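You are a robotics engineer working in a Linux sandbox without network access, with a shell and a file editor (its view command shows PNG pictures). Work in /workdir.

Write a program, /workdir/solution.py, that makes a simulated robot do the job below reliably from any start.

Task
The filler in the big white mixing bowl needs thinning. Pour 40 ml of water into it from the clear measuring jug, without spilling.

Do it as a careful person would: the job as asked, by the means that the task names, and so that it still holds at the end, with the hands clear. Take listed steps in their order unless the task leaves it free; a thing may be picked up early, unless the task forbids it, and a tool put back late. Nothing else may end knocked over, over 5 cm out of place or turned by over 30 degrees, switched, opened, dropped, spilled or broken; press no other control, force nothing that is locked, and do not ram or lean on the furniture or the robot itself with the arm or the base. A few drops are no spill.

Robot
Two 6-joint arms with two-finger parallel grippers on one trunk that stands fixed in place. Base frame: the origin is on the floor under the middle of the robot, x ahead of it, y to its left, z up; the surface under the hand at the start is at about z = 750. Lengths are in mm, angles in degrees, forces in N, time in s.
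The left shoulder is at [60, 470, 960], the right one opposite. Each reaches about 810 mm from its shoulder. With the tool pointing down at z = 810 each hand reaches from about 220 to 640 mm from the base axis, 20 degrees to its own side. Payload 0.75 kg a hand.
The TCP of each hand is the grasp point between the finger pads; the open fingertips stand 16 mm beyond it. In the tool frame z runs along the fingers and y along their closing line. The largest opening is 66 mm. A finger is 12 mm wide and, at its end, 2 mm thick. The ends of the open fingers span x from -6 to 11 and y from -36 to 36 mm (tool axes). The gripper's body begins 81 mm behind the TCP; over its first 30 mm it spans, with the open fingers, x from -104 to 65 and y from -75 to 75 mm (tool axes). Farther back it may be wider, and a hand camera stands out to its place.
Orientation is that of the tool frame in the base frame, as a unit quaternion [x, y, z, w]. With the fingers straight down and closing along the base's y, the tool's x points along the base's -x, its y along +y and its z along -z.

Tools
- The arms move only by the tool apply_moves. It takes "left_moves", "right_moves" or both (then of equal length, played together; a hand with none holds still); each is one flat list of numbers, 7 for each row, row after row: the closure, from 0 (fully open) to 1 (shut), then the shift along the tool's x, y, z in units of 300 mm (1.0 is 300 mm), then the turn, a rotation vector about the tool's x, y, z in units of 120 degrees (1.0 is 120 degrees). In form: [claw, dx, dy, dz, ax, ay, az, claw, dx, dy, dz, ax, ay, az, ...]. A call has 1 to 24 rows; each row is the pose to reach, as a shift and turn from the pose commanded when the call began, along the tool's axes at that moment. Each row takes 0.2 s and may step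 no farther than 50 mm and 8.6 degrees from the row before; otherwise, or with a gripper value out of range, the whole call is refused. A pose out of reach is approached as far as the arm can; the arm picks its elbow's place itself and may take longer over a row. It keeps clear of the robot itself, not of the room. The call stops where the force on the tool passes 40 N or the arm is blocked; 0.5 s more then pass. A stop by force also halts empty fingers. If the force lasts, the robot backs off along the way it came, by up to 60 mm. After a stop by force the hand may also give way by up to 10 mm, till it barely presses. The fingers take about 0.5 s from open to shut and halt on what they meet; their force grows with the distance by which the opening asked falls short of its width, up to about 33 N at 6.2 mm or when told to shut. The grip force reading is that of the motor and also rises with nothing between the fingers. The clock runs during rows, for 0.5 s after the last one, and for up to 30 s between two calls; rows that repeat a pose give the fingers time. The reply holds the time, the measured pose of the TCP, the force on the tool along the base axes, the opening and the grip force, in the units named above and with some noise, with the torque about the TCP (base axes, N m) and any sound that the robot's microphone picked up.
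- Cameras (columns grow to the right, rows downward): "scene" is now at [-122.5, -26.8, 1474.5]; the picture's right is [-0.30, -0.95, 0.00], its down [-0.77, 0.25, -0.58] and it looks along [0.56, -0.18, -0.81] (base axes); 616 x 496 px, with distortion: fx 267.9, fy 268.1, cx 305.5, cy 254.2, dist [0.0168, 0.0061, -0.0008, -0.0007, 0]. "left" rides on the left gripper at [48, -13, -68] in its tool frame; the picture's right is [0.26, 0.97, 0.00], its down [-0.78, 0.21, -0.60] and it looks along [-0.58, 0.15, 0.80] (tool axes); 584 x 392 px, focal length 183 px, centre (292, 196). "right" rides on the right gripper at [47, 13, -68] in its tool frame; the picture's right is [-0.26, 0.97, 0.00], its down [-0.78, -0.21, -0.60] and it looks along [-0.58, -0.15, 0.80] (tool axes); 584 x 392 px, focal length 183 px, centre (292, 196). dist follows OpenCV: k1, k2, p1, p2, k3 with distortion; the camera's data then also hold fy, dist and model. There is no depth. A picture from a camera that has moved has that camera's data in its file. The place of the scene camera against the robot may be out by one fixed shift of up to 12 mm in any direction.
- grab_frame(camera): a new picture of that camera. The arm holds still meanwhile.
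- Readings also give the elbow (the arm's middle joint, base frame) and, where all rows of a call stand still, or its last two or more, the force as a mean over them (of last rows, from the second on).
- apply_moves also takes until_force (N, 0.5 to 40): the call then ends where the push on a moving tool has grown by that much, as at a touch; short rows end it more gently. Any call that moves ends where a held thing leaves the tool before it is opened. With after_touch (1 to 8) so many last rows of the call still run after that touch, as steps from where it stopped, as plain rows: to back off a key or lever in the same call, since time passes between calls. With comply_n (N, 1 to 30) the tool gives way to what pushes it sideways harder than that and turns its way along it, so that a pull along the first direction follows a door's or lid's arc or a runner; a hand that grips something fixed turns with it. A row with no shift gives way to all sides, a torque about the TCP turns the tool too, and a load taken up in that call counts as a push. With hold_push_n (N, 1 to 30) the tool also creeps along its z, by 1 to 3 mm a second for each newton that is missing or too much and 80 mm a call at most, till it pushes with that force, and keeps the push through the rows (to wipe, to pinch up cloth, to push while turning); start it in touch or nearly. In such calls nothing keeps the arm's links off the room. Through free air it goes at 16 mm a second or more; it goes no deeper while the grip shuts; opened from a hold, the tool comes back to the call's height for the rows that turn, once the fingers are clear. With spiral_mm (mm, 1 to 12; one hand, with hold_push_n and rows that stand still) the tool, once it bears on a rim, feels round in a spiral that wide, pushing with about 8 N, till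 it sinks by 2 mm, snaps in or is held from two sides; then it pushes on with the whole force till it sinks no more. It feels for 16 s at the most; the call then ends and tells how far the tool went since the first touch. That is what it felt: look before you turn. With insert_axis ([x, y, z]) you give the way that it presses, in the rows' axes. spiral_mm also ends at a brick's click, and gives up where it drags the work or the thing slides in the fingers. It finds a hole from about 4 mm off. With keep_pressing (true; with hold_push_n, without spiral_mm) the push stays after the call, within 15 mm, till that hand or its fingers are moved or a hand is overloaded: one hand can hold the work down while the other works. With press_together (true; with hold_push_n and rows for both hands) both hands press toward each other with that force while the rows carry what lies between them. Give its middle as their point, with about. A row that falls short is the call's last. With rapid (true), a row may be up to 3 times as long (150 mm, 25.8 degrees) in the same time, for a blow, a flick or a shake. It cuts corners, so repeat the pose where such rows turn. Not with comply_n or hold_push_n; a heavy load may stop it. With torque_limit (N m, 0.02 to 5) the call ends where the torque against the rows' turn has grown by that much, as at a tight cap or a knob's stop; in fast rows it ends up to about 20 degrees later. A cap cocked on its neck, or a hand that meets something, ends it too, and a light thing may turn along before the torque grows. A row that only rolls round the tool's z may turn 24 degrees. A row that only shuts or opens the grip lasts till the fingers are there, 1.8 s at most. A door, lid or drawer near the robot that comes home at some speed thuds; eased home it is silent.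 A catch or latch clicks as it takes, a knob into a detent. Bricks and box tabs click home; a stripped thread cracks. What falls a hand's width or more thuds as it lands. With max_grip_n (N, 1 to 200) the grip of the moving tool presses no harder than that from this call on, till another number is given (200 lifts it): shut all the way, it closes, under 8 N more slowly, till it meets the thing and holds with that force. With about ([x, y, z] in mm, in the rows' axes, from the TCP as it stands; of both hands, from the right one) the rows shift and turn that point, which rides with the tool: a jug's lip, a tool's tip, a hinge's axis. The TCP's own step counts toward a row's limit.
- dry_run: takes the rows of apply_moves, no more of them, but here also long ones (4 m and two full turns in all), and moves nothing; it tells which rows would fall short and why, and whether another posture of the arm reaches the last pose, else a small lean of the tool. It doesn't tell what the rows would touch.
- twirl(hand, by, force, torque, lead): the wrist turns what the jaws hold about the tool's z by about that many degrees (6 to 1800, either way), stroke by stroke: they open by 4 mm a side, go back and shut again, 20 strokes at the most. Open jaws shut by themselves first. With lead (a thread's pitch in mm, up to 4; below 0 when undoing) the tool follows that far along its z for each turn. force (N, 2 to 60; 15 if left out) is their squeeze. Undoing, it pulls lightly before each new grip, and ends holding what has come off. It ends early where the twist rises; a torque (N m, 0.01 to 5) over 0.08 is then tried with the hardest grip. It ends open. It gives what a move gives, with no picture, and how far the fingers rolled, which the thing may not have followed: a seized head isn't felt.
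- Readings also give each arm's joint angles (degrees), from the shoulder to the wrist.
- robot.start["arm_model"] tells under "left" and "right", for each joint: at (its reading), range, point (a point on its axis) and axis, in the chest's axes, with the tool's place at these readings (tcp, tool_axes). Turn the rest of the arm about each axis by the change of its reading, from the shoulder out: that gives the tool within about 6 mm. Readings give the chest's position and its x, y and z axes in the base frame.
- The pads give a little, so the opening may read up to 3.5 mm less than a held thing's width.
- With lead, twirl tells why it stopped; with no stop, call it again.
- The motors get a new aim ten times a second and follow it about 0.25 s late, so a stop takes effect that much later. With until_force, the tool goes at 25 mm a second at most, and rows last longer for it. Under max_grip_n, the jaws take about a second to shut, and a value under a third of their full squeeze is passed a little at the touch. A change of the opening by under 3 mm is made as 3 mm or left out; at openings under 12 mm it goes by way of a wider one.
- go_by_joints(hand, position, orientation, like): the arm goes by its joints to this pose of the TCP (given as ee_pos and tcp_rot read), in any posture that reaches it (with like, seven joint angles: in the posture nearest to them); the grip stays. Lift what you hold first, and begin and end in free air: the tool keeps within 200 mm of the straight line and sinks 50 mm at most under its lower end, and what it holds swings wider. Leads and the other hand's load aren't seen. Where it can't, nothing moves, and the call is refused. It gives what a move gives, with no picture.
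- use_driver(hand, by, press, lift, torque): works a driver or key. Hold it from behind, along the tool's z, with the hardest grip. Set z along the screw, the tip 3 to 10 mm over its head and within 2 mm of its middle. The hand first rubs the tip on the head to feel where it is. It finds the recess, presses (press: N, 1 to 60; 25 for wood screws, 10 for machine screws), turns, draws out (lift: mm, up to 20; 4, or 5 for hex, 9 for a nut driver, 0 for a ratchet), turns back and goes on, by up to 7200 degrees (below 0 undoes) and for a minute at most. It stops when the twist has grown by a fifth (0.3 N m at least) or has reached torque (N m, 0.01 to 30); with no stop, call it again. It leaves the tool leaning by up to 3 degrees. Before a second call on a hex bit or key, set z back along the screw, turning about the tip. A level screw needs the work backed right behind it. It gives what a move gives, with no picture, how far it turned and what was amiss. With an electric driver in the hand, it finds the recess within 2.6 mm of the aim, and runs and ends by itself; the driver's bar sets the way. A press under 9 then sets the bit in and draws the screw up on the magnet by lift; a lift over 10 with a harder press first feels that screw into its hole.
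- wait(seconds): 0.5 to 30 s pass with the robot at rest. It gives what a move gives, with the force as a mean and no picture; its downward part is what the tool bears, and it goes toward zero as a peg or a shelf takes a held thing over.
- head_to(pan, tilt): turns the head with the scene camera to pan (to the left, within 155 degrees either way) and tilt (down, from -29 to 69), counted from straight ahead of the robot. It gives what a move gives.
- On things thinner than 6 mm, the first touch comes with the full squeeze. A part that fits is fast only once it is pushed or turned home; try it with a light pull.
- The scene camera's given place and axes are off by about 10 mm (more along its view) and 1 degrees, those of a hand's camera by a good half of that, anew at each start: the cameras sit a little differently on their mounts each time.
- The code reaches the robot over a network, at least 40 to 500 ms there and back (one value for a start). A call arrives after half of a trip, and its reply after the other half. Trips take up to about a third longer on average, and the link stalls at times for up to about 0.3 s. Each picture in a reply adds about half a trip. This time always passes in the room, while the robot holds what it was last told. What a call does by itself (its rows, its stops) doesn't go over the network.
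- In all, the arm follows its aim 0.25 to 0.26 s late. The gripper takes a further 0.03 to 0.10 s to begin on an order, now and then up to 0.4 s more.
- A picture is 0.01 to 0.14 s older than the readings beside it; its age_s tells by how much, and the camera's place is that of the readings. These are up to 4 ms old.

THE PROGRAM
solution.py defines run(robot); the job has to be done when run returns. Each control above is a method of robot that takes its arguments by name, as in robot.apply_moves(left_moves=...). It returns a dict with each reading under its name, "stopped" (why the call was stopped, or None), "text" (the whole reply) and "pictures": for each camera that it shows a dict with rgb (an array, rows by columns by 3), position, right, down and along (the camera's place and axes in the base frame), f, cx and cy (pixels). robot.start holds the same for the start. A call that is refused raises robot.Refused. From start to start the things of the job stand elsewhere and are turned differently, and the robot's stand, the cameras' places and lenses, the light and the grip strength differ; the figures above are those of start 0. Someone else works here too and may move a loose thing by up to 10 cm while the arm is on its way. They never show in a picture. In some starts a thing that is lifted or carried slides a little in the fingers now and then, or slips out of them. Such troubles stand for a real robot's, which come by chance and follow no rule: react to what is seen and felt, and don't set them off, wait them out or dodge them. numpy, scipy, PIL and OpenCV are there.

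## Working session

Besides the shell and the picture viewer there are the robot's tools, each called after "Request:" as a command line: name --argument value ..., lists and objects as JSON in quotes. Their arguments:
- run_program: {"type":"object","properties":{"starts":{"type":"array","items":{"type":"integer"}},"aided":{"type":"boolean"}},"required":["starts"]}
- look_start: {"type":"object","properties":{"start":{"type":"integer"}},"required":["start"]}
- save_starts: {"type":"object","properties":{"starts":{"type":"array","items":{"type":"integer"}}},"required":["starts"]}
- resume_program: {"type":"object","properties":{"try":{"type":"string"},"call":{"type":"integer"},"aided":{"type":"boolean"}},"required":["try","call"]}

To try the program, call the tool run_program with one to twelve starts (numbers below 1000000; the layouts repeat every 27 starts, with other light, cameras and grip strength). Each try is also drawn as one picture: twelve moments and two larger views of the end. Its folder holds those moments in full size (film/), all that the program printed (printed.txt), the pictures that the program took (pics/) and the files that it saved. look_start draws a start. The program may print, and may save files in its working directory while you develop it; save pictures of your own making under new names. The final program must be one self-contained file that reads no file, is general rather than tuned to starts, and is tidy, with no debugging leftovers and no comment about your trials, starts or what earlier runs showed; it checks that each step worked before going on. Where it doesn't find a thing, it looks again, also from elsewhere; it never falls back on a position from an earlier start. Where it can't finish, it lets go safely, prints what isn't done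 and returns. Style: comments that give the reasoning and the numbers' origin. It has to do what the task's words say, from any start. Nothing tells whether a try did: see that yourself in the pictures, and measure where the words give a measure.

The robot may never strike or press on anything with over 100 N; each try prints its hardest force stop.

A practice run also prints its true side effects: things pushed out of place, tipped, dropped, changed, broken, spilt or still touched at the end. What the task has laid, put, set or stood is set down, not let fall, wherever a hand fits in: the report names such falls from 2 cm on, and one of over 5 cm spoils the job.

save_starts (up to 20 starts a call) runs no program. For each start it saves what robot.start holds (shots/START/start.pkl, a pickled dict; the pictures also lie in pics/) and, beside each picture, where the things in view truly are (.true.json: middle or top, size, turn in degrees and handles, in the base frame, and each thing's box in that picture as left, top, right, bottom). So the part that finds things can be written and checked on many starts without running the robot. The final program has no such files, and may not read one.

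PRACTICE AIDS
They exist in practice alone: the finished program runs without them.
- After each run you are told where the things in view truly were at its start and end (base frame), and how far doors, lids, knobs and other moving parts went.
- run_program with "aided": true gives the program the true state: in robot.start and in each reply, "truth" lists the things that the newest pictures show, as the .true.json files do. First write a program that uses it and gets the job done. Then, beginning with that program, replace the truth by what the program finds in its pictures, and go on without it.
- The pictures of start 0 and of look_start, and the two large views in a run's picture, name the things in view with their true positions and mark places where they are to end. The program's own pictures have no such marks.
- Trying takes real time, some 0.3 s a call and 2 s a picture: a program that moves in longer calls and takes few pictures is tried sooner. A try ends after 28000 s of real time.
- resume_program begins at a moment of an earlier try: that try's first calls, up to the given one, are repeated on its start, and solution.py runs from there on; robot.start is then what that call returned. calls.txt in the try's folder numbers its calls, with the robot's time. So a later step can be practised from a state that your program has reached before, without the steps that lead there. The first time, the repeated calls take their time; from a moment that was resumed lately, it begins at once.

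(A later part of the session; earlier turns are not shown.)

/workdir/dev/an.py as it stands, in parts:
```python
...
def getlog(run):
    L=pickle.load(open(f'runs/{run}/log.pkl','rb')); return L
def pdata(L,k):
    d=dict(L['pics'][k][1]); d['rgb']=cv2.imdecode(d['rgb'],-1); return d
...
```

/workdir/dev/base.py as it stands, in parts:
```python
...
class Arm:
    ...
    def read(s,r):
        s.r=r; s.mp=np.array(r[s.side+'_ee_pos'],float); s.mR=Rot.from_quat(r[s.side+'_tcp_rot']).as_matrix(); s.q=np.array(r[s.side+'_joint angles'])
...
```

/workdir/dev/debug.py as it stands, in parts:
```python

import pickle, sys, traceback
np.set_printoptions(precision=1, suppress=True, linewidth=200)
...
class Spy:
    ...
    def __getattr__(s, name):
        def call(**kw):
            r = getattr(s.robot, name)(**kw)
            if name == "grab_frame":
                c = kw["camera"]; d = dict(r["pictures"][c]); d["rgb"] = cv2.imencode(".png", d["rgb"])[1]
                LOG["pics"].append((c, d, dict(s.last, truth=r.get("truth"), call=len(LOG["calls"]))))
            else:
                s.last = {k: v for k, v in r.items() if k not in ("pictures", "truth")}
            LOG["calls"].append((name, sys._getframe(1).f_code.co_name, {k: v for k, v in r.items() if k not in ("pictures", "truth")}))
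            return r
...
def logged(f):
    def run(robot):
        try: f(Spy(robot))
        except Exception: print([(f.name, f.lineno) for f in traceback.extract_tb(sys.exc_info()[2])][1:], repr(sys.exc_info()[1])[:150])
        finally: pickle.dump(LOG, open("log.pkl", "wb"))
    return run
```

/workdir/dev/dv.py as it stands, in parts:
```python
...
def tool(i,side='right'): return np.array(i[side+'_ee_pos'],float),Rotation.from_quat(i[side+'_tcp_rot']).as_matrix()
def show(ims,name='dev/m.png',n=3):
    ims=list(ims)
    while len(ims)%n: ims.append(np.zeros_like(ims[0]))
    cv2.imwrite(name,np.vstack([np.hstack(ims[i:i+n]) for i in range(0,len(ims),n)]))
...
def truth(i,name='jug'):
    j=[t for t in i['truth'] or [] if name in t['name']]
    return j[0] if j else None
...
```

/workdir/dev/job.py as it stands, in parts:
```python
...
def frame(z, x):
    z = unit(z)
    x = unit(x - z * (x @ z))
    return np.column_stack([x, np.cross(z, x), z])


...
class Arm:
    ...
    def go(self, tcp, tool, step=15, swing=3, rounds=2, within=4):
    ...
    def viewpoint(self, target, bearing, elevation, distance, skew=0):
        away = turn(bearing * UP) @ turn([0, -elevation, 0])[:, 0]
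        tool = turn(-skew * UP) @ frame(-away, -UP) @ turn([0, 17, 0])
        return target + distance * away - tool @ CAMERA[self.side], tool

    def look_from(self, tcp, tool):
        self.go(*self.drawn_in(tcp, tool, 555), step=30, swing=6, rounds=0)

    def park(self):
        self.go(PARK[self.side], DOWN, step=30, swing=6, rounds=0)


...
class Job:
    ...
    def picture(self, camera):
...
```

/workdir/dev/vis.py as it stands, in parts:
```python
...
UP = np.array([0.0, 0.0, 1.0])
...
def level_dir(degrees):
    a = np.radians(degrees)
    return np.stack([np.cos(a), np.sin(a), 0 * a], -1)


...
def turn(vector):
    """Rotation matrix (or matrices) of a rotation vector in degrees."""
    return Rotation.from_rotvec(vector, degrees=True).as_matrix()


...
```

Request:
run_program --starts '[227,4,242,134,216,303,307,314]' --aided true

```text
start 227: the program ran to its end; ended at 416 s after 252 calls; force stops 3, the hardest at 40 N; side effects: none; picture: runs/029_start227/film.png
truly, at the start (base frame, mm): measuring jug middle [369.0, 0.0, 822.0], turned -176.0 degrees; plastic mixing bowl middle [675.0, -94.0, 790.0], turned -90.0 degrees; tub lid middle [557.0, 133.0, 755.0], turned -90.0 degrees; plastic spoon middle [650.0, 109.0, 758.0], turned -72.0 degrees
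truly, at the end (base frame, mm): measuring jug middle [376.0, -23.0, 822.0], turned -140.0 degrees; plastic mixing bowl middle [675.0, -94.0, 790.0], turned -90.0 degrees
water 238.5 at 94
water 215.4 at 201
water 210.4 at 307
water 200.6 at 407

start 4: the program ran to its end; ended at 415 s after 248 calls; force stops 0; side effects: none; picture: runs/029_start4/film.png
truly, at the start (base frame, mm): measuring jug middle [317.0, -160.0, 822.0], turned 117.0 degrees; plastic mixing bowl middle [625.0, -194.0, 790.0], turned -90.0 degrees; tub lid middle [507.0, 33.0, 755.0], turned -90.0 degrees; plastic spoon middle [600.0, 9.0, 758.0], turned -72.0 degrees
truly, at the end (base frame, mm): measuring jug middle [337.0, -183.0, 822.0], turned -140.0 degrees; plastic mixing bowl middle [625.0, -194.0, 791.0], turned -90.0 degrees; wooden tray middle [525.0, 525.0, 781.0], turned -90.0 degrees
water 233.8 at 94
water 206.7 at 203
water 197.4 at 304
water 195.1 at 406

start 242: the program ran to its end; ended at 483 s after 260 calls; force stops 1, the hardest at 40 N; side effects: none; picture: runs/029_start242/film.png
truly, at the start (base frame, mm): measuring jug middle [304.0, 40.0, 822.0], turned -82.0 degrees; plastic mixing bowl middle [625.0, -94.0, 790.0], turned -90.0 degrees; tub lid middle [507.0, 133.0, 755.0], turned -90.0 degrees; plastic spoon middle [600.0, 109.0, 758.0], turned -72.0 degrees
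truly, at the end (base frame, mm): measuring jug middle [338.0, 42.0, 822.0], turned -137.0 degrees; plastic mixing bowl middle [625.0, -94.0, 791.0], turned -90.0 degrees; wooden tray middle [525.0, 625.0, 781.0], turned -90.0 degrees
water 250.2 at 109
water 226.4 at 230
water 216.7 at 361
water 208.9 at 474

start 134: the program ran to its end; ended at 387 s after 247 calls; force stops 1, the hardest at 40 N; side effects: spilled 17 ml or g; something was spilt; picture: runs/029_start134/film.png
truly, at the start (base frame, mm): measuring jug middle [304.0, 39.0, 822.0], turned -82.0 degrees; plastic mixing bowl middle [625.0, -94.0, 790.0], turned -90.0 degrees; tub lid middle [507.0, 133.0, 755.0], turned -90.0 degrees
truly, at the end (base frame, mm): measuring jug middle [333.0, 59.0, 822.0], turned -143.0 degrees; plastic mixing bowl middle [625.0, -94.0, 791.0], turned -90.0 degrees; tub lid middle [507.0, 133.0, 755.0], turned -90.0 degrees; wooden tray middle [525.0, 625.0, 781.0], turned -90.0 degrees
water 208.6 at 88
water 184.1 at 187
water 176.7 at 283
water 171.5 at 378

start 216: the program ran to its end; ended at 482 s after 268 calls; force stops 0; side effects: spilled 17 ml or g; something was spilt; picture: runs/029_start216/film.png
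truly, at the start (base frame, mm): measuring jug middle [326.0, -51.0, 822.0], turned 95.0 degrees; plastic mixing bowl middle [625.0, -94.0, 790.0], turned -90.0 degrees; tub lid middle [507.0, 133.0, 755.0], turned -90.0 degrees; plastic spoon middle [600.0, 109.0, 758.0], turned -72.0 degrees; plastic drop sheet middle [646.0, 38.0, 752.0], its own corners [[421.0, 388.0, 764.0], [432.0, -309.0, 756.0], [857.0, -302.0, 751.0], [809.0, 383.0, 757.0]], 100% lying open
truly, at the end (base frame, mm): measuring jug middle [334.0, -48.0, 822.0], turned -145.0 degrees; plastic mixing bowl middle [625.0, -94.0, 791.0], turned -90.0 degrees; wooden tray middle [525.0, 625.0, 781.0], turned -90.0 degrees; tub lid middle [507.0, 133.0, 755.0], turned -90.0 degrees
water 239.9 at 115
water 214.6 at 238
water 203.8 at 355
water 188.0 at 473

start 303: the program ran to its end; ended at 210 s after 123 calls; force stops 0; side effects: none; picture: runs/029_start303/film.png
truly, at the start (base frame, mm): measuring jug middle [324.0, -166.0, 822.0], turned 107.0 degrees; plastic mixing bowl middle [625.0, -144.0, 790.0], turned -90.0 degrees; tub lid middle [507.0, 83.0, 755.0], turned -90.0 degrees; plastic spoon middle [600.0, 59.0, 758.0], turned -72.0 degrees
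truly, at the end (base frame, mm): measuring jug middle [303.0, -151.0, 822.0], turned -129.0 degrees; plastic mixing bowl middle [625.0, -144.0, 790.0], turned -90.0 degrees; tub lid middle [507.0, 83.0, 755.0], turned -90.0 degrees; plastic drop sheet middle [646.0, -12.0, 752.0], its own corners [[421.0, 338.0, 764.0], [432.0, -359.0, 756.0], [857.0, -352.0, 751.0], [809.0, 333.0, 757.0]], 100% lying open; plastic spoon middle [600.0, 59.0, 758.0], turned -72.0 degrees
water 185.6 at 103
Starting over, since the jug's handle is not where it was seen.
water 185.3 at 140
Starting over, since the jug's handle is not where it was seen.
water 184.9 at 174
Starting over, since the jug's handle is not where it was seen.
water 185.5 at 210
[('experiment', 924), ('do', 848)] Trouble('too many dips fell short')

start 307: the program ran to its end; ended at 451 s after 261 calls; force stops 0; side effects: none; picture: runs/029_start307/film.png
truly, at the start (base frame, mm): measuring jug middle [310.0, -62.0, 822.0], turned 100.0 degrees; plastic mixing bowl middle [625.0, -144.0, 790.0], turned -90.0 degrees; tub lid middle [507.0, 83.0, 755.0], turned -90.0 degrees; plastic spoon middle [600.0, 59.0, 758.0], turned -72.0 degrees; plastic drop sheet middle [646.0, -12.0, 752.0], its own corners [[421.0, 338.0, 764.0], [432.0, -359.0, 756.0], [857.0, -352.0, 751.0], [809.0, 333.0, 757.0]], 100% lying open
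truly, at the end (base frame, mm): measuring jug middle [331.0, -59.0, 822.0], turned -137.0 degrees; plastic mixing bowl middle [625.0, -144.0, 791.0], turned -90.0 degrees; tub lid middle [507.0, 83.0, 755.0], turned -90.0 degrees; plastic spoon middle [600.0, 59.0, 758.0], turned -72.0 degrees; plastic drop sheet middle [646.0, -12.0, 752.0], its own corners [[421.0, 338.0, 764.0], [432.0, -359.0, 756.0], [857.0, -352.0, 751.0], [809.0, 333.0, 757.0]], 100% lying open
water 201.9 at 102
water 185.6 at 222
water 176.3 at 332
water 168.5 at 451
[('experiment', 924), ('do', 848)] Trouble('too many dips fell short')

start 314: the program ran to its end; ended at 388 s after 179 calls; force stops 5, the hardest at 40 N; side effects: none; picture: runs/029_start314/film.png
truly, at the start (base frame, mm): measuring jug middle [302.0, 12.0, 822.0], turned 89.0 degrees; plastic mixing bowl middle [625.0, -94.0, 790.0], turned -90.0 degrees; tub lid middle [507.0, 133.0, 755.0], turned -90.0 degrees; plastic spoon middle [600.0, 109.0, 758.0], turned -72.0 degrees; plastic drop sheet middle [646.0, 38.0, 752.0], its own corners [[421.0, 388.0, 764.0], [432.0, -309.0, 756.0], [857.0, -302.0, 751.0], [809.0, 383.0, 757.0]], 100% lying open
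truly, at the end (base frame, mm): measuring jug middle [333.0, 25.0, 822.0], turned -144.0 degrees; plastic mixing bowl middle [625.0, -94.0, 791.0], turned -90.0 degrees; tub lid middle [507.0, 133.0, 755.0], turned -90.0 degrees; plastic spoon middle [600.0, 109.0, 758.0], turned -72.0 degrees; plastic drop sheet middle [646.0, 38.0, 752.0], its own corners [[420.0, 388.0, 764.0], [432.0, -309.0, 756.0], [857.0, -302.0, 751.0], [809.0, 383.0, 757.0]], 100% lying open
water 250.9 at 116
water 223.9 at 255
Starting over, since the right arm was stopped (stopped in row 1 (right hand): the force on the tool passed its limit at 40 N (the readings are from after the stop); the commanded pose is now the measured one).
water 222.7 at 322
Starting over, since the right arm was stopped (stopped in row 1 (right hand): the force on the tool passed its limit at 40 N (the readings are from after the stop); the commanded pose is now the measured one).
water 223.3 at 388
[('experiment', 924), ('do', 848)] Trouble('too many dips fell short')
```

```bash
cd /workdir; cat dev/r2.py; for s in 227 4 242 134 216 307 314; do python dev/r2.py 029_start$s | cut -c1-400; done
```

```text
exec(open('dev/an.py').read())
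def inhand2(L):
    out=''
    for k,(c,d,i) in enumerate(L['pics']):
        j=truth(i)
        if c=='right' and j and i['right_gripper_width']<20:
            P,R=tool(i); h=np.array(j['handles'][0]); 
            out+=f" {k}:t{i['time']:.0f} c{(R.T@(np.array(j['centre'])-P)).round().astype(int).tolist()} {j['tilt']}°".replace(' -','-').replace(', ',',')
    return out
for r in sys.argv[1:]:
    L=getlog(r); print('==',r)
    for c,p,a in L['notes']:
        t=L['calls'][c-1][2].get('time') or L['calls'][c-2][2].get('time')
        if a[0]=='dip':
            ks=[f[0] for f in a[4]]+[a[5][0]]; cs=[]
            for k in (ks[0],ks[4],ks[-2],ks[-1]):
                i=L['pics'][k][2]; P,R=tool(i); cs.append((R.T@(np.array(truth(i)['centre'])-P)).round().astype(int).tolist())
            print(f'  dip t{t:.0f} c{c} p{ks[0]} over {a[1]:.1f} peak {a[2]:.1f} lead {a[3]:.1f}',np.round([f[1] for f in a[4]]+[a[5][1]],1),cs,a[6])
        elif a[0]=='touch':
            i=L['pics'][p-1][2]; j=truth(i); P,R=tool(i); print(f"  touch t{t:.0f} c{c} p{p-1} dz {a[1]:.0f} tilt {j['tilt']} h{j['foot_top_z'][1]-j['foot_top_z'][0]:.0f}",(R.T@(np.array(j['centre'])-P)).round(),i['right_gripper_width'])
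        elif a[0]=='grip': print(f'  grip t{t:.0f} c{c}',a[1:3])
        elif a[0]=='level': print(f'  level t{t:.0f}',a[1] and round(a[1],1))
    st=[(n+1,round(r['time']),r['stopped'][:60]) for n,(name,w,r) in enumerate(L['calls']) if r.get('stopped') and 'grown' not in r['stopped'] and 'force on the tool' not in r['stopped']]
    if st: print(st)
== 029_start227
  grip t54 c27 (1, 8.2)
  touch t63 c32 p6 dz -1 tilt 2 h150 [ 43. -77.   5.] 8.1
  level t94 238.5
  grip t129 c70 (1, 8.7)
  dip t154 c91 p18 over 5.3 peak 7.3 lead 7.9 [8.5 8.7 8.7 7.9 7.7 8.  8.3 8.1 7.3] [[9, -79, -4], [10, -81, -4], [11, -81, -4], [10, -81, -4]] 8.7
  touch t171 c100 p27 dz 30 tilt 2 h153 [ 22. -80.  -3.] 5.5
  level t201 215.4
  grip t237 c137 (1, 8.2)
  dip t264 c160 p39 over 3.5 peak 5.1 lead 2.7 [3.1 3.3 3.  3.1 3.1 2.9 2.9 3.  2.3 1.9] [[36, -75, -2], [37, -78, -3], [36, -77, -1], [35, -78, -2]] 8.1
  touch t278 c166 p49 dz 6 tilt 2 h152 [ 42. -77.   1.] 7.7
  level t307 210.4
  grip t337 c204 (1, 8.9)
  dip t362 c225 p61 over 3.8 peak 5.6 lead 6.8 [6.8 6.9 6.9 7.3 6.9 6.7 6.3 7.2 6.4] [[9, -80, -8], [10, -81, -9], [10, -81, -8], [9, -81, -9]] 6.7
  touch t378 c232 p70 dz 7 tilt 3 h157 [ 21. -79.  -6.] 4.8
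  level t407 200.6
== 029_start4
  grip t41 c23 (1, 9.2)
  touch t57 c30 p5 dz -1 tilt 5 h160 [ 37. -84.   5.] 8.3
  level t94 233.8
  grip t127 c70 (1, 9.2)
  dip t155 c93 p18 over 5.3 peak 7.5 lead 5.8 [6.3 6.4 5.7 5.7 5.8 5.6 6.  5.9 5.6 5.6] [[6, -82, -6], [7, -83, -8], [6, -81, -8], [6, -82, -8]] 5.8
  touch t172 c101 p28 dz 12 tilt 4 h155 [ 15. -85.  -8.] 5.2
  level t203 206.7
  grip t230 c135 (1, 8.6)
  dip t258 c157 p39 over 3.3 peak 5.6 lead 7.6 [8.  8.2 7.6 7.6 7.7 7.8 8.  7.2 7.2] [[0, -82, -6], [0, -83, -6], [-1, -82, -6], [-1, -83, -6]] 8.6
  touch t273 c164 p48 dz 17 tilt 4 h155 [ 13. -84. -10.] 5.0
  level t304 197.4
  grip t331 c198 (1, 9.2)
  dip t359 c220 p59 over 2.0 peak 4.4 lead 7.2 [7.6 8.  7.1 7.2 7.  7.  7.2 7.4 7.2] [[0, -81, -2], [0, -83, -3], [-1, -81, -2], [0, -82, -3]] 9.2
  touch t376 c228 p68 dz 14 tilt 4 h159 [ 11. -85.  -4.] 8.3
  level t406 195.1
== 029_start242
  grip t48 c24 (-1, 9.6)
  touch t62 c31 p4 dz 13 tilt 4 h157 [ 7. 78.  8.] 8.5
  level t109 250.2
  grip t148 c75 (1, 9.3)
  dip t178 c96 p17 over 5.1 peak 7.0 lead 8.1 [7.8 8.1 8.5 8.3 8.4 8.5 8.1 7.8 7.8] [[6, -82, 3], [5, -82, 4], [5, -80, 3], [4, -81, 4]] 9.2
  touch t196 c104 p26 dz 19 tilt 4 h160 [ 10. -83.  -1.] 8.3
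  level t230 226.4
  grip t276 c146 (1, 8.8)
  dip t309 c169 p38 over 3.4 peak 5.9 lead 0.4 [ 0.5  0.2  0.5  0.7  0.6  0.7  0.9 -0.1  0.4  0.2] [[36, -79, 9], [35, -79, 8], [34, -78, 9], [33, -78, 9]] 8.1
  touch t327 c176 p48 dz 3 tilt 9 h173 [ 41. -78.  -1.] 8.0
  level t361 216.7
  grip t392 c211 (1, 8.5)
  dip t422 c232 p59 over 2.8 peak 5.1 lead 6.3 [6.8 6.  6.1 5.9 6.2 6.  6.6 6.4 6.3] [[10, -81, -1], [10, -81, -1], [9, -80, -2], [8, -81, -1]] 6.3
  touch t440 c240 p68 dz 15 tilt 6 h158 [ 18. -81.  -8.] 4.4
  level t474 208.9
== 029_start134
  grip t42 c23 (-1, 6.5)
  touch t53 c30 p5 dz 32 tilt 9 h167 [15. 78.  2.] 6.5
  level t88 208.6
  grip t118 c66 (1, 8.4)
  dip t144 c89 p16 over 5.3 peak 7.4 lead 5.5 [5.6 6.2 5.6 5.5 5.6 5.5 5.3 6.1 5.1 5.4] [[20, -80, -6], [19, -80, -5], [18, -79, -6], [18, -80, -5]] 4.2
  touch t159 c97 p26 dz 21 tilt 11 h169 [ 24. -81. -10.] 3.4
  level t187 184.1
  grip t215 c133 (1, 8.0)
  dip t240 c155 p38 over 3.4 peak 5.6 lead 6.1 [7.3 6.4 6.7 6.8 6.6 6.6 6.9 7.  6.1] [[8, -82, -1], [7, -81, -1], [6, -80, -2], [8, -80, -4]] 6.5
  touch t257 c163 p47 dz 26 tilt 2 h150 [ 11. -82.  -6.] 5.7
  level t283 176.7
  grip t311 c199 (1, 5.3)
  dip t335 c220 p60 over 3.4 peak 5.2 lead 5.6 [5.8 6.2 5.7 6.2 5.3 5.4 5.4 6.2 5.3] [[2, -82, -11], [2, -82, -11], [2, -80, -11], [2, -81, -11]] 5.3
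  touch t351 c227 p69 dz 5 tilt 7 h163 [  8. -82. -15.] 4.2
  level t378 171.5
== 029_start216
  grip t61 c34 (1, 9.5)
  touch t78 c41 p6 dz 7 tilt 1 h149 [-13. -75.   5.] 9.5
  level t115 239.9
  grip t150 c79 (1, 9.5)
  dip t183 c102 p18 over 5.3 peak 7.2 lead 0.1 [-0.2 -0.3 -0.2 -0.  -0.2  0.4  0.5  0.1  0.1 -0.4] [[28, -81, 25], [29, -79, 26], [29, -82, 25], [29, -81, 25]] 9.5
  touch t201 c110 p28 dz 28 tilt 4 h157 [ 24. -75.  26.] 9.5
  level t238 214.6
  grip t270 c147 (1, 8.4)
  dip t301 c170 p41 over 4.1 peak 5.5 lead 2.2 [3.3 2.2 2.4 2.6 2.4 1.7 2.3 2.5 2.6 1.9] [[10, -80, 8], [13, -79, 6], [13, -80, 6], [13, -80, 6]] 6.4
  touch t322 c180 p51 dz 13 tilt 3 h157 [  9. -75.   4.] 5.3
  level t355 203.8
  grip t388 c217 (1, 9.5)
  dip t421 c240 p63 over 2.4 peak 4.5 lead 0.6 [1.8 1.7 1.1 1.1 1.1 1.  0.9 0.4 0.  0.1] [[22, -80, 24], [23, -79, 24], [23, -81, 24], [23, -80, 23]] 9.5
  touch t439 c248 p73 dz 25 tilt 11 h174 [ 15. -75.  25.] 9.5
  level t473 188.0
== 029_start307
  grip t47 c23 (1, 9.7)
  touch t64 c31 p5 dz 9 tilt 4 h155 [  2. -79.   6.] 8.7
  level t102 201.9
  grip t137 c71 (1, 9.4)
  dip t169 c95 p18 over 4.8 peak 6.7 lead 0.2 [-0.3 -0.   0.1  0.3  0.1 -0.2  0.2  0.4  0.1  0.3] [[2, -81, 6], [2, -80, 6], [1, -81, 5], [2, -81, 6]] 9.4
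  touch t187 c103 p28 dz 7 tilt 2 h152 [  3. -80.  11.] 9.4
  level t222 185.6
  grip t253 c140 (1, 9.4)
  dip t285 c164 p41 over 4.1 peak 6.1 lead 2.5 [2.3 2.6 2.5 2.5 2.6 2.8 2.3 2.8 2.8 1.9] [[4, -82, 8], [3, -81, 8], [3, -81, 8], [3, -82, 7]] 9.4
  touch t301 c171 p51 dz 3 tilt 0 h145 [  5. -80.   4.] 8.1
  level t332 176.3
  grip t366 c209 (1, 9.4)
  dip t398 c233 p63 over 3.6 peak 6.1 lead 2.1 [2.6 2.  2.1 2.  2.3 2.9 1.6 1.6 2.3 1.9] [[31, -82, 22], [31, -81, 22], [30, -81, 22], [30, -82, 23]] 9.4
  touch t415 c241 p73 dz 31 tilt 1 h148 [ 28. -80.  22.] 9.4
  level t451 168.5
== 029_start314
  grip t56 c24 (1, 9.6)
  touch t77 c32 p6 dz 11 tilt 3 h154 [ 30. -72.  30.] 9.4
  level t116 250.9
  grip t158 c68 (1, 8.6)
  dip t198 c92 p17 over 5.2 peak 7.6 lead -1.4 [-1.  -1.3 -1.2 -1.3 -1.  -1.2 -1.4 -1.6 -1.2 -2. ] [[33, -74, 15], [36, -76, 16], [38, -79, 16], [38, -78, 16]] 8.6
  touch t217 c99 p27 dz -4 tilt 6 h167 [ 34. -71.  24.] 8.6
  level t255 223.9
  level t322 222.7
  level t388 223.3
```

```bash
cd /workdir; cat > dev/r5.py <<'EOF'
exec(open('dev/an.py').read())
for r in sys.argv[1:]:
    L=getlog(r); print('==',r); out=''; last=None
    for n,(name,w,c) in enumerate(L['calls']):
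        if 'right_gripper_width' not in c: continue
        o=c['right_gripper_width']; ps=[(k,truth(i)) for k,(cam,d,i) in enumerate(L['pics']) if i['call']==n+1]
        if o<20 and (last is None or last>20): out+=f'\n {n+1}: '
        if o<20 and (o!=last or ps): out+=f"{o}@{n+1}"+''.join(f"[p{k} t{j['tilt']}]" for k,j in ps if j)+' '
        if c.get('stopped') and o<20: out+='S ' if 'asked' in c['stopped'] else 'F! '
        last=o
    print(out[1:])
EOF
python dev/r5.py 029_start134 029_start216; ls -la runs/029_start134/film | head -20; cat runs/029_start134/printed.txt | head
```

```text
== 029_start134
 20: 8.4@20 6.5@23 S 6.5@29[p5 t9] S 
 63: 8.4@63 8.7@65 8.4@66 4.6@67 4.2@68[p15 t41] 4.2@70[p16 t42] 4.2@72[p17 t45] 4.2@74[p18 t46] 4.2@76[p19 t48] 4.2@78[p20 t50] 4.2@80[p21 t51] 4.2@82[p22 t55] 4.2@84[p23 t59] 4.2@86[p24 t61] 4.2@88[p25 t56] 3.4@90 S 3.4@96[p26 t11] S 
 130: 8.0@130 8.0@136[p37 t44] 8.0@138[p38 t45] 8.0@140[p39 t46] 8.0@142[p40 t48] 8.0@144[p41 t50] 8.0@146[p42 t52] 8.0@148[p43 t56] 8.0@150[p44 t60] 8.0@152[p45 t63] 6.5@154[p46 t57] 6.1@156 5.7@157 S 5.7@162[p47 t2] S 
 196: 5.3@196 5.3@201[p59 t43] 5.3@203[p60 t45] 5.3@205[p61 t47] 5.3@207[p62 t49] 5.3@209[p63 t51] 5.3@211[p64 t52] 5.3@213[p65 t56] 5.3@215[p66 t60] 5.3@217[p67 t64] 5.3@219[p68 t58] 4.2@222 4.2@226[p69 t7] S 
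== 029_start216
 31: 9.5@31 9.5@40[p6 t1] S 
 76: 9.8@76 9.5@77 9.5@81[p17 t33] 9.5@83[p18 t35] 9.5@85[p19 t37] 9.5@87[p20 t39] 9.5@89[p21 t41] 9.5@91[p22 t43] 9.5@93[p23 t50] 9.5@95[p24 t54] 9.5@97[p25 t57] 9.5@99[p26 t60] 9.5@101[p27 t54] S 9.5@109[p28 t4] S 
 144: 8.4@144 8.4@149[p40 t38] 8.4@151[p41 t40] 6.4@153[p42 t41] 6.4@155[p43 t43] 6.4@157[p44 t45] 6.4@159[p45 t47] 6.4@161[p46 t50] 6.4@163[p47 t55] 6.4@165[p48 t58] 6.4@167[p49 t62] 6.4@169[p50 t56] 5.3@172 S S S 5.3@179[p51 t3] S 
 214: 9.8@214 9.5@215 9.5@219[p62 t38] 9.5@221[p63 t39] 9.5@223[p64 t41] 9.5@225[p65 t42] 9.5@227[p66 t44] 9.5@229[p67 t46] 9.5@231[p68 t51] 9.5@233[p69 t55] 9.5@235[p70 t58] 9.5@237[p71 t61] 9.5@239[p72 t56] S 9.5@247[p73 t11] S 
total 2512
drwxr-xr-x 2 agent agent   4096 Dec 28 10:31 .
drwxr-xr-x 4 agent agent   4096 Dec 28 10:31 ..
-rw-r--r-- 1 agent agent 219331 Jan  1  1970 00_0s.png
-rw-r--r-- 1 agent agent 209193 Jan  1  1970 01_21s.png
-rw-r--r-- 1 agent agent 206373 Jan  1  1970 02_39s.png
-rw-r--r-- 1 agent agent 208859 Jan  1  1970 03_64s.png
-rw-r--r-- 1 agent agent 209042 Jan  1  1970 04_94s.png
-rw-r--r-- 1 agent agent 208703 Jan  1  1970 05_122s.png
-rw-r--r-- 1 agent agent 207499 Jan  1  1970 06_144s.png
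-rw-r--r-- 1 agent agent 208797 Jan  1  1970 07_181s.png
-rw-r--r-- 1 agent agent 220141 Jan  1  1970 08_223s.png
-rw-r--r-- 1 agent agent 208881 Jan  1  1970 09_280s.png
-rw-r--r-- 1 agent agent 220255 Jan  1  1970 10_318s.png
-rw-r--r-- 1 agent agent 219163 Jan  1  1970 11_387s.png
water 208.6 at 88
water 184.1 at 187
water 176.7 at 283
water 171.5 at 378
```

```bash
cd /workdir; cat > dev/t8.py <<'EOF'
exec(open('dev/an.py').read())
def calls(L,a,b,side='right'):
    for n,(name,w,r) in list(enumerate(L['calls']))[a:b]:
        if name!='grab_frame': print(n+1,round(r['time']),np.array(r[side+'_ee_pos']).round().astype(int),np.array(r[side+'_joint angles'])[[0,1,3,4,5,6]].round().astype(int),np.array(r[side+'_wrist_force']).round().astype(int),r[side+'_gripper_width'],(r['stopped'] or '')[:50])
L=getlog('029_start216'); calls(L,66,79); print([a[5][0] for c,p,a in L['notes'] if a[0]=='grip']); calls(L,137,146); print(); calls(L,238,252)
L=getlog('029_start227'); calls(L,124,137); print([a[5][0] for c,p,a in L['notes'] if a[0]=='grip'])
L=getlog('029_start314'); calls(L,118,134)
EOF
python dev/t8.py
```

```text
67 130 [ 295 -131  868] [  31   32  105   62   78 -136] [13  8 -9] 30.0 
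68 132 [ 296 -131  869] [  30   32  105   62   78 -136] [ 0  1 -9] 30.0 
69 133 [ 298 -129  872] [  30   32  104   62   78 -135] [-2  0 -9] 30.0 
71 136 [ 284 -110  868] [  34   32  105   65   75 -136] [10  6 -4] 30.0 
72 137 [ 281 -110  866] [  34   32  106   65   74 -136] [-1  0 -1] 30.0 
73 139 [268 -94 861] [  37   32  107   67   72 -138] [3 0 8] 29.7 
74 140 [266 -95 852] [  37   34  107   68   72 -137] [3 1 5] 30.0 
75 142 [263 -96 823] [  37   38  107   69   70 -140] [-8 -7  7] 30.0 
76 143 [264 -95 823] [  37   38  106   68   70 -141] [-10  -9   7] 9.8 
77 146 [262 -96 836] [  37   36  107   67   71 -136] [ 11   8 -15] 9.5 
78 147 [261 -97 846] [  37   34  107   67   72 -136] [ 13   9 -14] 9.5 
79 150 [262 -96 985] [  37   17  102   62   81 -116] [  0   1 -14] 9.5 
[array([314.8, -63.7, 737.1]), array([341.6, -41.3, 752.3]), array([345.2, -39. , 751.2]), array([349.8, -55.2, 752.4])]
138 254 [ 290 -120  875] [  32   28  111   69   71 -135] [-12  -6   4] 30.5 
140 257 [ 276 -100  863] [  35   30  111   72   69 -135] [-8 -7  6] 30.5 
141 259 [266 -84 852] [  38   32  111   74   67 -137] [-3 -6  7] 30.2 
142 260 [265 -80 852] [  39   32  111   75   66 -137] [-4 -9 10] 30.5 
143 262 [261 -80 822] [  39   36  110   76   65 -140] [-6 -6  6] 30.5 
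144 263 [261 -80 822] [  39   36  110   76   65 -140] [-7 -8  6] 8.4 
145 265 [260 -79 835] [  39   34  110   75   65 -135] [  8   7 -12] 8.4 
146 267 [260 -79 845] [  39   33  110   75   66 -135] [ 10  10 -14] 8.4 

239 421 [ 511    4 1060] [ 35  32  72  84  42 -36] [ 1  0 -1] 9.5 
241 425 [ 545  -36 1068] [ 35  28  68  45  35 -37] [  1   2 -11] 9.5 
242 430 [ 273 -107  990] [  35   15  106   64   79 -122] [14 11 -8] 9.5 
243 432 [ 272 -108  911] [  35   24  110   67   74 -136] [3 0 3] 9.5 
244 434 [ 272 -107  901] [  35   25  110   67   73 -136] [-6 -6  1] 9.5 
245 436 [ 274 -106  872] [  35   30  110   69   72 -141] [ 0 -2  3] 9.5 
246 438 [ 272 -105  851] [  35   33  110   70   71 -144] [-3 -1 -1] 9.5 stopped in row 7 (right hand): the force on the to
247 439 [ 273 -104  849] [  35   33  110   70   71 -145] [ 2  2 -4] 9.5 stopped in row 4 (right hand): the force on the to
249 441 [ 273 -104  848] [  35   33  110   70   70 -145] [ 8  6 -4] 30.5 
250 443 [ 304 -146  854] [  27   33  109   65   76 -145] [-9 -3  1] 30.5 
251 445 [ 308 -153  971] [  26   18  105   61   85 -128] [ 0  1 -9] 30.5 
252 448 [ 392 -152 1002] [ 36  16  82  17  77 -71] [-5 -4 -8] 66.1 
126 214 [309 -96 880] [  33   30  106   70   70 -133] [-10  -8   4] 30.0 
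128 216 [294 -74 867] [  37   32  105   73   67 -134] [-6 -7  6] 30.0 
129 218 [284 -56 856] [  40   34  105   76   65 -134] [ -7 -10   5] 30.0 
130 220 [290 -48 851] [  40   36  103   78   65 -141] [-11 -15  23] 29.5 
131 221 [291 -47 850] [  40   36  103   78   65 -142] [-1 -1  0] 29.8 stopped in row 6 (right hand): the force on the to
132 226 [291 -48 851] [  40   36  103   79   65 -142] [10  5 15] 29.9 
133 228 [291 -48 851] [  40   36  103   79   65 -142] [-3 -5 31] 29.9 
134 229 [290 -48 851] [  40   36  103   78   65 -142] [-2 -4 32] 8.5 
135 232 [286 -54 856] [  40   34  104   76   65 -135] [11  9 -9] 8.2 
136 234 [284 -53 863] [  40   34  104   76   66 -135] [  1   0 -15] 8.2 
137 237 [ 288  -49 1004] [  40   19   97   68   73 -112] [  1   2 -14] 8.2 
[array([381.5,  14. , 761.1]), array([371.5, -10.1, 758.1]), array([368. , -13.3, 758.3]), array([378.7, -10.3, 757.6])]
119 262 [ 338 -128  909] [  28   34   92   57   87 -130] [-9 -3  3] 29.6 
121 266 [308 -84 892] [  34   34   96   66   79 -132] [5 1 4] 29.6 
122 268 [306 -83 886] [  35   35   97   66   78 -132] [5 1 5] 29.6 
124 271 [288 -63 872] [  38   36   97   68   75 -132] [-2 -3  5] 29.6 
125 273 [273 -47 862] [  41   38   97   70   73 -132] [ 1 -3  6] 29.4 
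126 275 [278 -42 857] [  41   39   97   72   72 -138] [-12 -18  24] 29.4 
127 277 [278 -41 856] [  41   39   97   72   72 -139] [-1  0 -1] 29.4 stopped in row 6 (right hand): the force on the to
128 282 [279 -42 856] [  41   39   97   72   72 -139] [ -8 -10  17] 29.4 
129 284 [279 -42 856] [  41   39   97   72   72 -139] [ -7 -11  30] 29.4 
130 285 [278 -40 856] [  41   39   97   72   72 -138] [-1  1  0] 8.8 stopped in row 1 (right hand): the force on the to
131 287 [278 -40 856] [  41   39   97   72   72 -138] [-2 -1  0] 29.9 
132 289 [311 -83 857] [  34   39   96   68   77 -139] [-8 -3 -2] 29.9 
133 291 [316 -92 969] [  33   27   93   64   85 -123] [-2  0 -9] 29.9 
134 294 [371 -89 993] [ 44  22  75  16  77 -63] [-2 -3 -9] 65.8 
```

```bash
cd /workdir; cat > dev/t8.py <<'EOF'
exec(open('dev/an.py').read())
def calls(L,a,b,side='right'):
    for n,(name,w,r) in list(enumerate(L['calls']))[a:b]:
        if name!='grab_frame': print(n+1,round(r['time']),np.array(r[side+'_ee_pos']).round().astype(int),np.array(r[side+'_joint angles'])[[0,1,3,4,5,6]].round().astype(int),np.array(r[side+'_wrist_force']).round().astype(int),r[side+'_gripper_width'],(r['stopped'] or '')[:20])
def im(L,k,t=''): return cv2.putText(cv2.cvtColor(pdata(L,k)['rgb'],cv2.COLOR_RGB2BGR)[::-1,::-1].copy(),f'{t} {k}',(5,20),0,.7,(0,255,255),2)
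L=getlog('029_start134'); calls(L,15,34); print([round(f['state'][6],1) for f in L['fits'] if f['kind']=='Jug'][:14])
M=getlog('029_start216')
show([im(L,k,134) for k in (4,5,6)]+[im(M,k,216) for k in (72,73,74)],n=3)
EOF
python dev/t8.py
```

```text
17 31 [300 -39 857] [ 81  33 107 -85  57 132] [ -3 -12   6] 30.0 
18 33 [320 -34 848] [ 78  35 105 -87  55 133] [ -6 -12   6] 30.0 
19 34 [322 -36 821] [ 78  39 104 -89  55 136] [ -3 -12   5] 30.0 
20 36 [322 -35 822] [ 78  39 104 -89  55 136] [ -2 -12   7] 8.4 
21 38 [321 -37 830] [ 78  38 104 -86  55 131] [  2  14 -13] 8.4 
22 39 [321 -37 843] [ 78  36 105 -86  55 130] [  3  13 -14] 8.4 
23 42 [320 -35 980] [ 78  19 100 -72  59 105] [  2   1 -13] 6.5 
24 46 [ 294 -127  998] [ 76  30  79 -50 108 128] [ -3 -18  -4] 6.5 
25 48 [ 296 -126  907] [ 76  38  83 -48  99 138] [-1  3  2] 6.5 
26 49 [ 297 -129  897] [ 76  39  84 -48  99 139] [-2  0  1] 6.5 
27 50 [ 298 -130  869] [ 76  42  84 -47  96 142] [0 2 2] 6.5 
28 52 [ 298 -131  853] [ 76  44  84 -47  95 142] [ 2  6 -6] 6.5 stopped in row 4 (ri
29 53 [ 297 -130  853] [ 76  44  84 -47  95 142] [ 1  3 -1] 6.5 stopped in row 3 (ri
31 55 [ 297 -131  853] [ 76  44  84 -47  95 141] [0 4 0] 30.4 
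32 57 [264 -91 861] [ 80  48  74 -45 102 141] [ -2 -18   4] 30.4 
33 59 [256 -86 972] [ 81  40  68 -48 114 129] [ 0  0 -8] 30.4 
34 64 [ 403 -117  985] [ 41  16  86  13  61 -53] [ 1  2 -8] 66.1 
[np.float64(34.8), np.float64(34.8), np.float64(30.7), np.float64(34.4), np.float64(34.7), np.float64(33.0), np.float64(33.1), np.float64(31.5), np.float64(31.4), np.float64(31.5), np.float64(31.2), np.float64(31.0), np.float64(31.1), np.float64(30.5)]
```

View /workdir/dev/m.png

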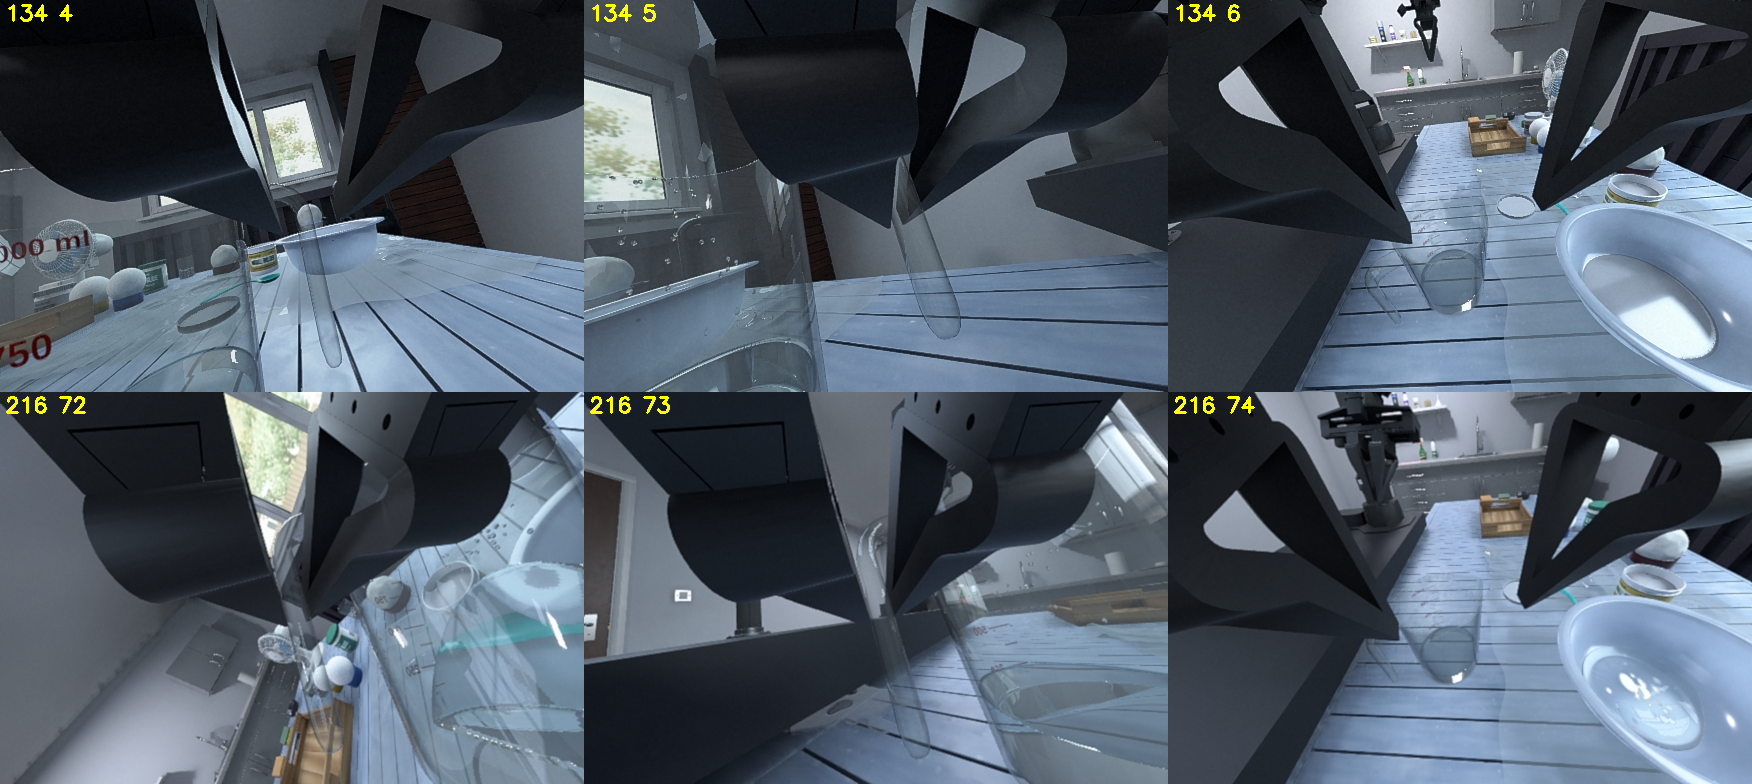

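```bash
cd /workdir; cat > dev/t8.py <<'EOF'
exec(open('dev/an.py').read())
def im(L,k,t=''): return cv2.putText(cv2.cvtColor(pdata(L,k)['rgb'],cv2.COLOR_RGB2BGR)[::-1,::-1].copy(),f"{t} {k} t{truth(L['pics'][k][2])['tilt']} w{L['pics'][k][2]['right_gripper_width']}",(5,20),0,.7,(0,255,255),2)
L=getlog('029_start134'); M=getlog('029_start4'); N=getlog('029_start242')
show([im(L,k,134) for k in (60,65,67)]+[im(M,k,4) for k in (18,23,26)]+[im(N,k,242) for k in (59,64,66)],n=3)
EOF
python dev/t8.py
```

```text
(no output)
```

View /workdir/dev/m.png

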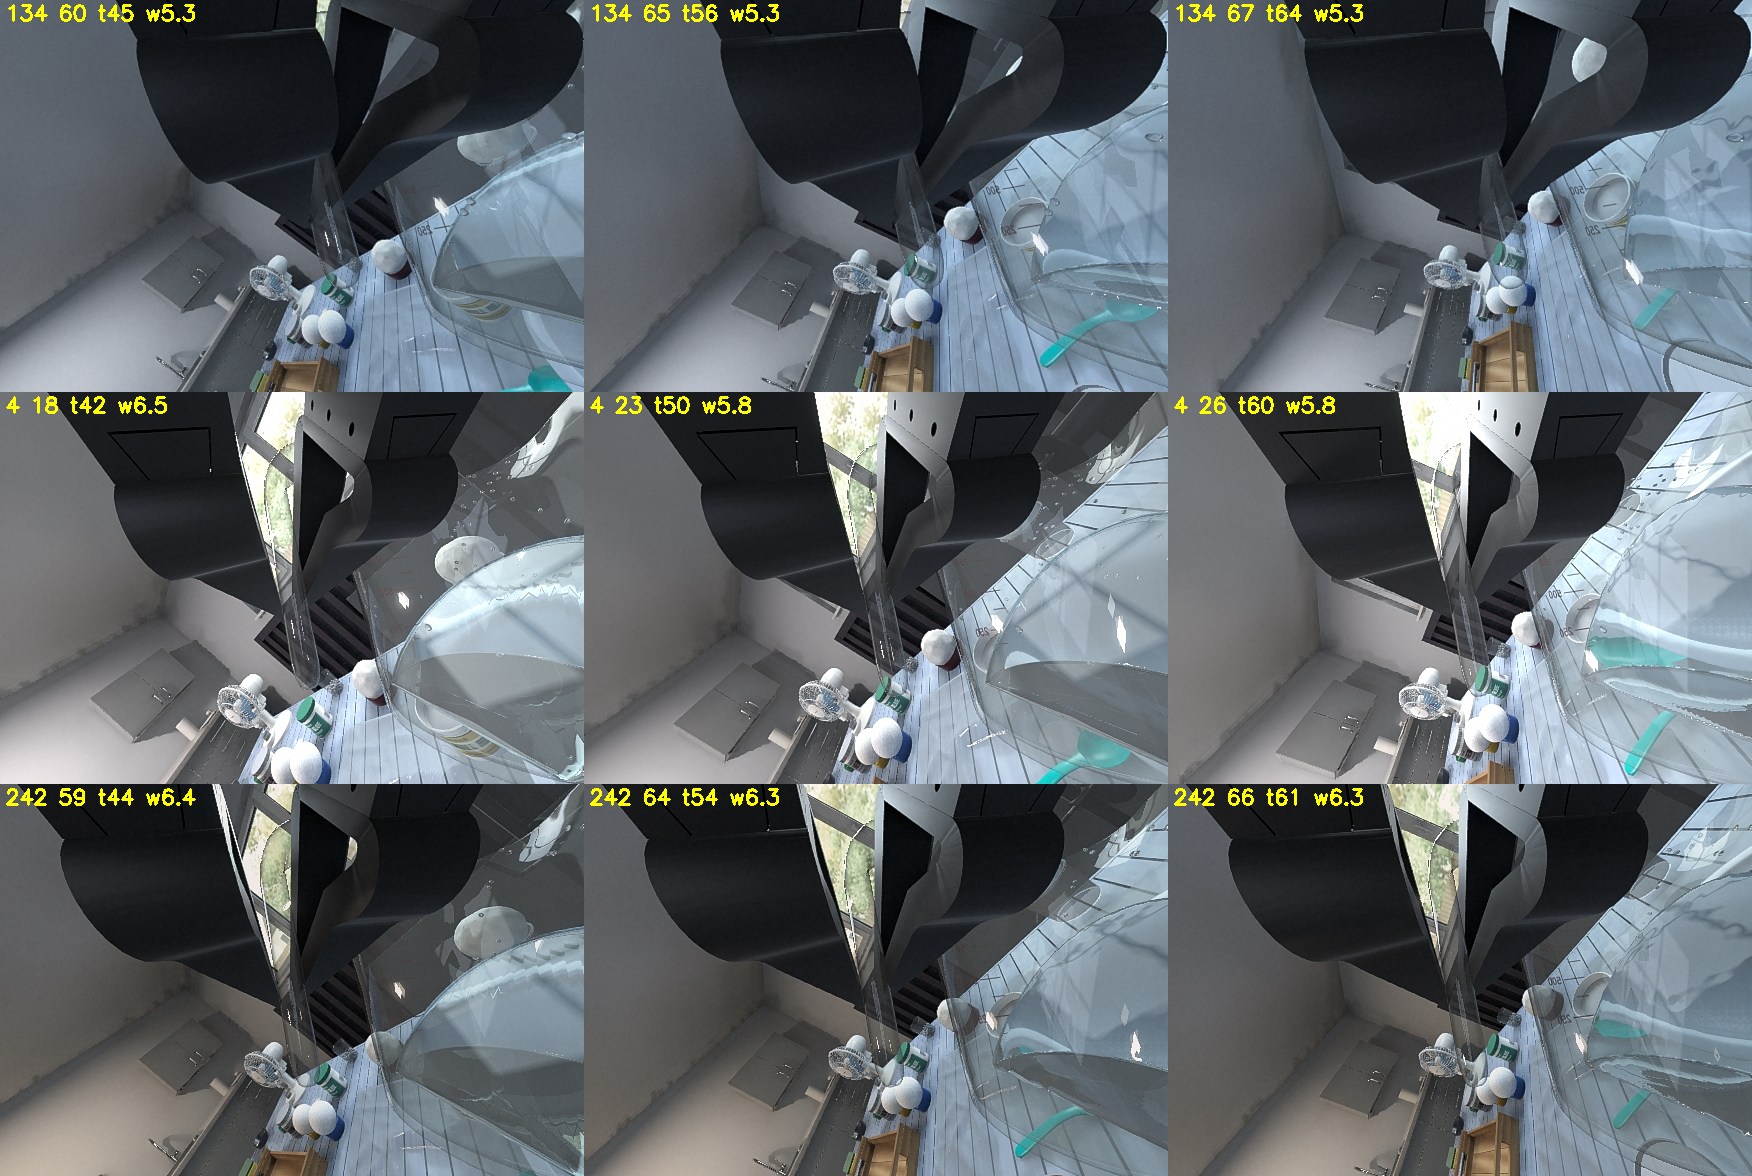

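```bash
cd /workdir; for r in runs/029_* runs/028_* runs/027_*; do echo $r $(stat -c '%y' $r/log.pkl 2>/dev/null| cut -c12-19) $(stat -c '%y' $r/calls.txt | cut -c12-19) $(stat -c '%y' $r | cut -c12-19) $(stat -c '%w' $r | cut -c12-19) $(wc -l < $r/calls.txt); done; ls runs/029_start4; nproc; uptime
```

```text
runs/029_start134 10:29:21 00:00:00 10:31:34 08:58:41 247
runs/029_start216 09:23:50 00:00:00 09:24:42 08:58:42 268
runs/029_start227 09:18:36 00:00:00 09:19:31 08:58:08 252
runs/029_start242 09:21:57 00:00:00 09:22:38 08:58:42 260
runs/029_start303 09:04:12 00:00:00 09:04:42 08:58:08 123
runs/029_start307 09:21:56 00:00:00 09:22:40 08:58:42 261
runs/029_start314 09:13:34 00:00:00 09:14:13 08:58:07 179
runs/029_start4 09:21:18 00:00:00 09:21:58 08:58:07 248
runs/028_start119 08:50:05 00:00:00 08:50:42 08:43:04 95
runs/028_start13 08:47:38 00:00:00 08:48:11 08:42:29 80
runs/028_start134 08:48:23 00:00:00 08:49:01 08:43:09 98
runs/028_start2 08:44:25 00:00:00 08:44:37 08:43:09 21
runs/028_start216 08:47:42 00:00:00 08:48:13 08:42:31 81
runs/028_start227 08:48:16 00:00:00 08:48:30 08:43:08 96
runs/028_start242 08:46:37 00:00:00 08:47:15 08:42:30 60
runs/028_start4 08:43:37 00:00:00 08:43:49 08:42:30 19
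runs/027_start216 08:32:56 00:00:00 08:34:36 07:47:02 204
runs/027_start218 07:47:03 07:47:02
runs/027_start220 08:19:35 00:00:00 08:20:03 07:47:39 105
runs/027_start221 00:00:00 07:58:25 07:47:04 39
runs/027_start223 07:46:34 07:46:34
runs/027_start224 07:47:40 07:47:39
runs/027_start227 08:29:00 00:00:00 08:29:55 07:47:42 196
runs/027_start231 08:29:56 00:00:00 08:30:44 07:46:35 236
runs/027_start232 07:47:43 07:47:43
runs/027_start237 08:25:20 00:00:00 08:26:01 07:47:04 165
runs/027_start239 08:24:30 00:00:00 08:25:09 07:46:34 165
runs/027_start242 08:25:35 00:00:00 08:26:22 07:46:35 176
calls.txt
film
film.png
log.pkl
pics
printed.txt
solution.py
2
 10:35:54 up 14:42,  0 users,  load average: 0.10, 0.06, 0.01stat: cannot statx 'runs/027_start218/calls.txt': No such file or directory
bash: runs/027_start218/calls.txt: No such file or directory
stat: cannot statx 'runs/027_start223/calls.txt': No such file or directory
bash: runs/027_start223/calls.txt: No such file or directory
stat: cannot statx 'runs/027_start224/calls.txt': No such file or directory
bash: runs/027_start224/calls.txt: No such file or directory
stat: cannot statx 'runs/027_start232/calls.txt': No such file or directory
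bash: runs/027_start232/calls.txt: No such file or directory
```

```bash
cd /workdir; python - <<'EOF'
s=open('dev/debug.py').read()
s=s.replace("import pickle, sys, traceback","import pickle, sys, traceback, time\nT0 = time.time(); LIMIT = 1700")
s=s.replace("            r = getattr(s.robot, name)(**kw)\n","            if time.time() - T0 > LIMIT: raise RuntimeError('practice time limit')\n            r = getattr(s.robot, name)(**kw)\n")
open('dev/debug.py','w').write(s)
EOF
cat > dev/x9.py <<'EOF'

def experiment(robot):
    job = Job(robot); job.left.park(); job.right.park()
    job.right.claw = 1 - 14 / 66
    job.right.go(np.array([400., -20, 1000]), frame(level_dir(40), -UP) @ turn([0, 10, 0]), step=30, swing=6, rounds=1)
    job.picture("scene")
    for b, e, d in ((130, 15, 230), (130, 50, 230), (85, 15, 230)):
        job.left.look_from(*job.left.viewpoint(job.right.tcp - 90 * job.right.tool[:, 2], b, e, d, 0)); job.picture("left")
    print(time.time() - T0)
run = logged(experiment)
EOF
cat dev/vis.py dev/job.py dev/debug.py dev/x9.py > solution.py
```

```text
(no output)
```

Request:
run_program --starts '[4]' --aided true

```text
start 4: the program ran to its end; ended at 18 s after 10 calls; force stops 0; side effects: none; picture: runs/030_start4/film.png
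truly, at the start (base frame, mm): measuring jug middle [317.0, -160.0, 822.0], turned 117.0 degrees; plastic mixing bowl middle [625.0, -194.0, 790.0], turned -90.0 degrees; tub lid middle [507.0, 33.0, 755.0], turned -90.0 degrees; plastic spoon middle [600.0, 9.0, 758.0], turned -72.0 degrees
truly, at the end (base frame, mm): measuring jug middle [317.0, -160.0, 822.0], turned 117.0 degrees; plastic mixing bowl middle [625.0, -194.0, 790.0], turned -90.0 degrees; tub lid middle [507.0, 33.0, 755.0], turned -90.0 degrees; plastic spoon middle [600.0, 9.0, 758.0], turned -72.0 degrees; plastic drop sheet middle [646.0, -62.0, 752.0], its own corners [[421.0, 288.0, 764.0], [432.0, -409.0, 756.0], [857.0, -402.0, 751.0], [809.0, 283.0, 757.0]], 100% lying open; filler tub middle [732.0, -13.0, 786.0], turned -76.0 degrees
32.75816297531128
```

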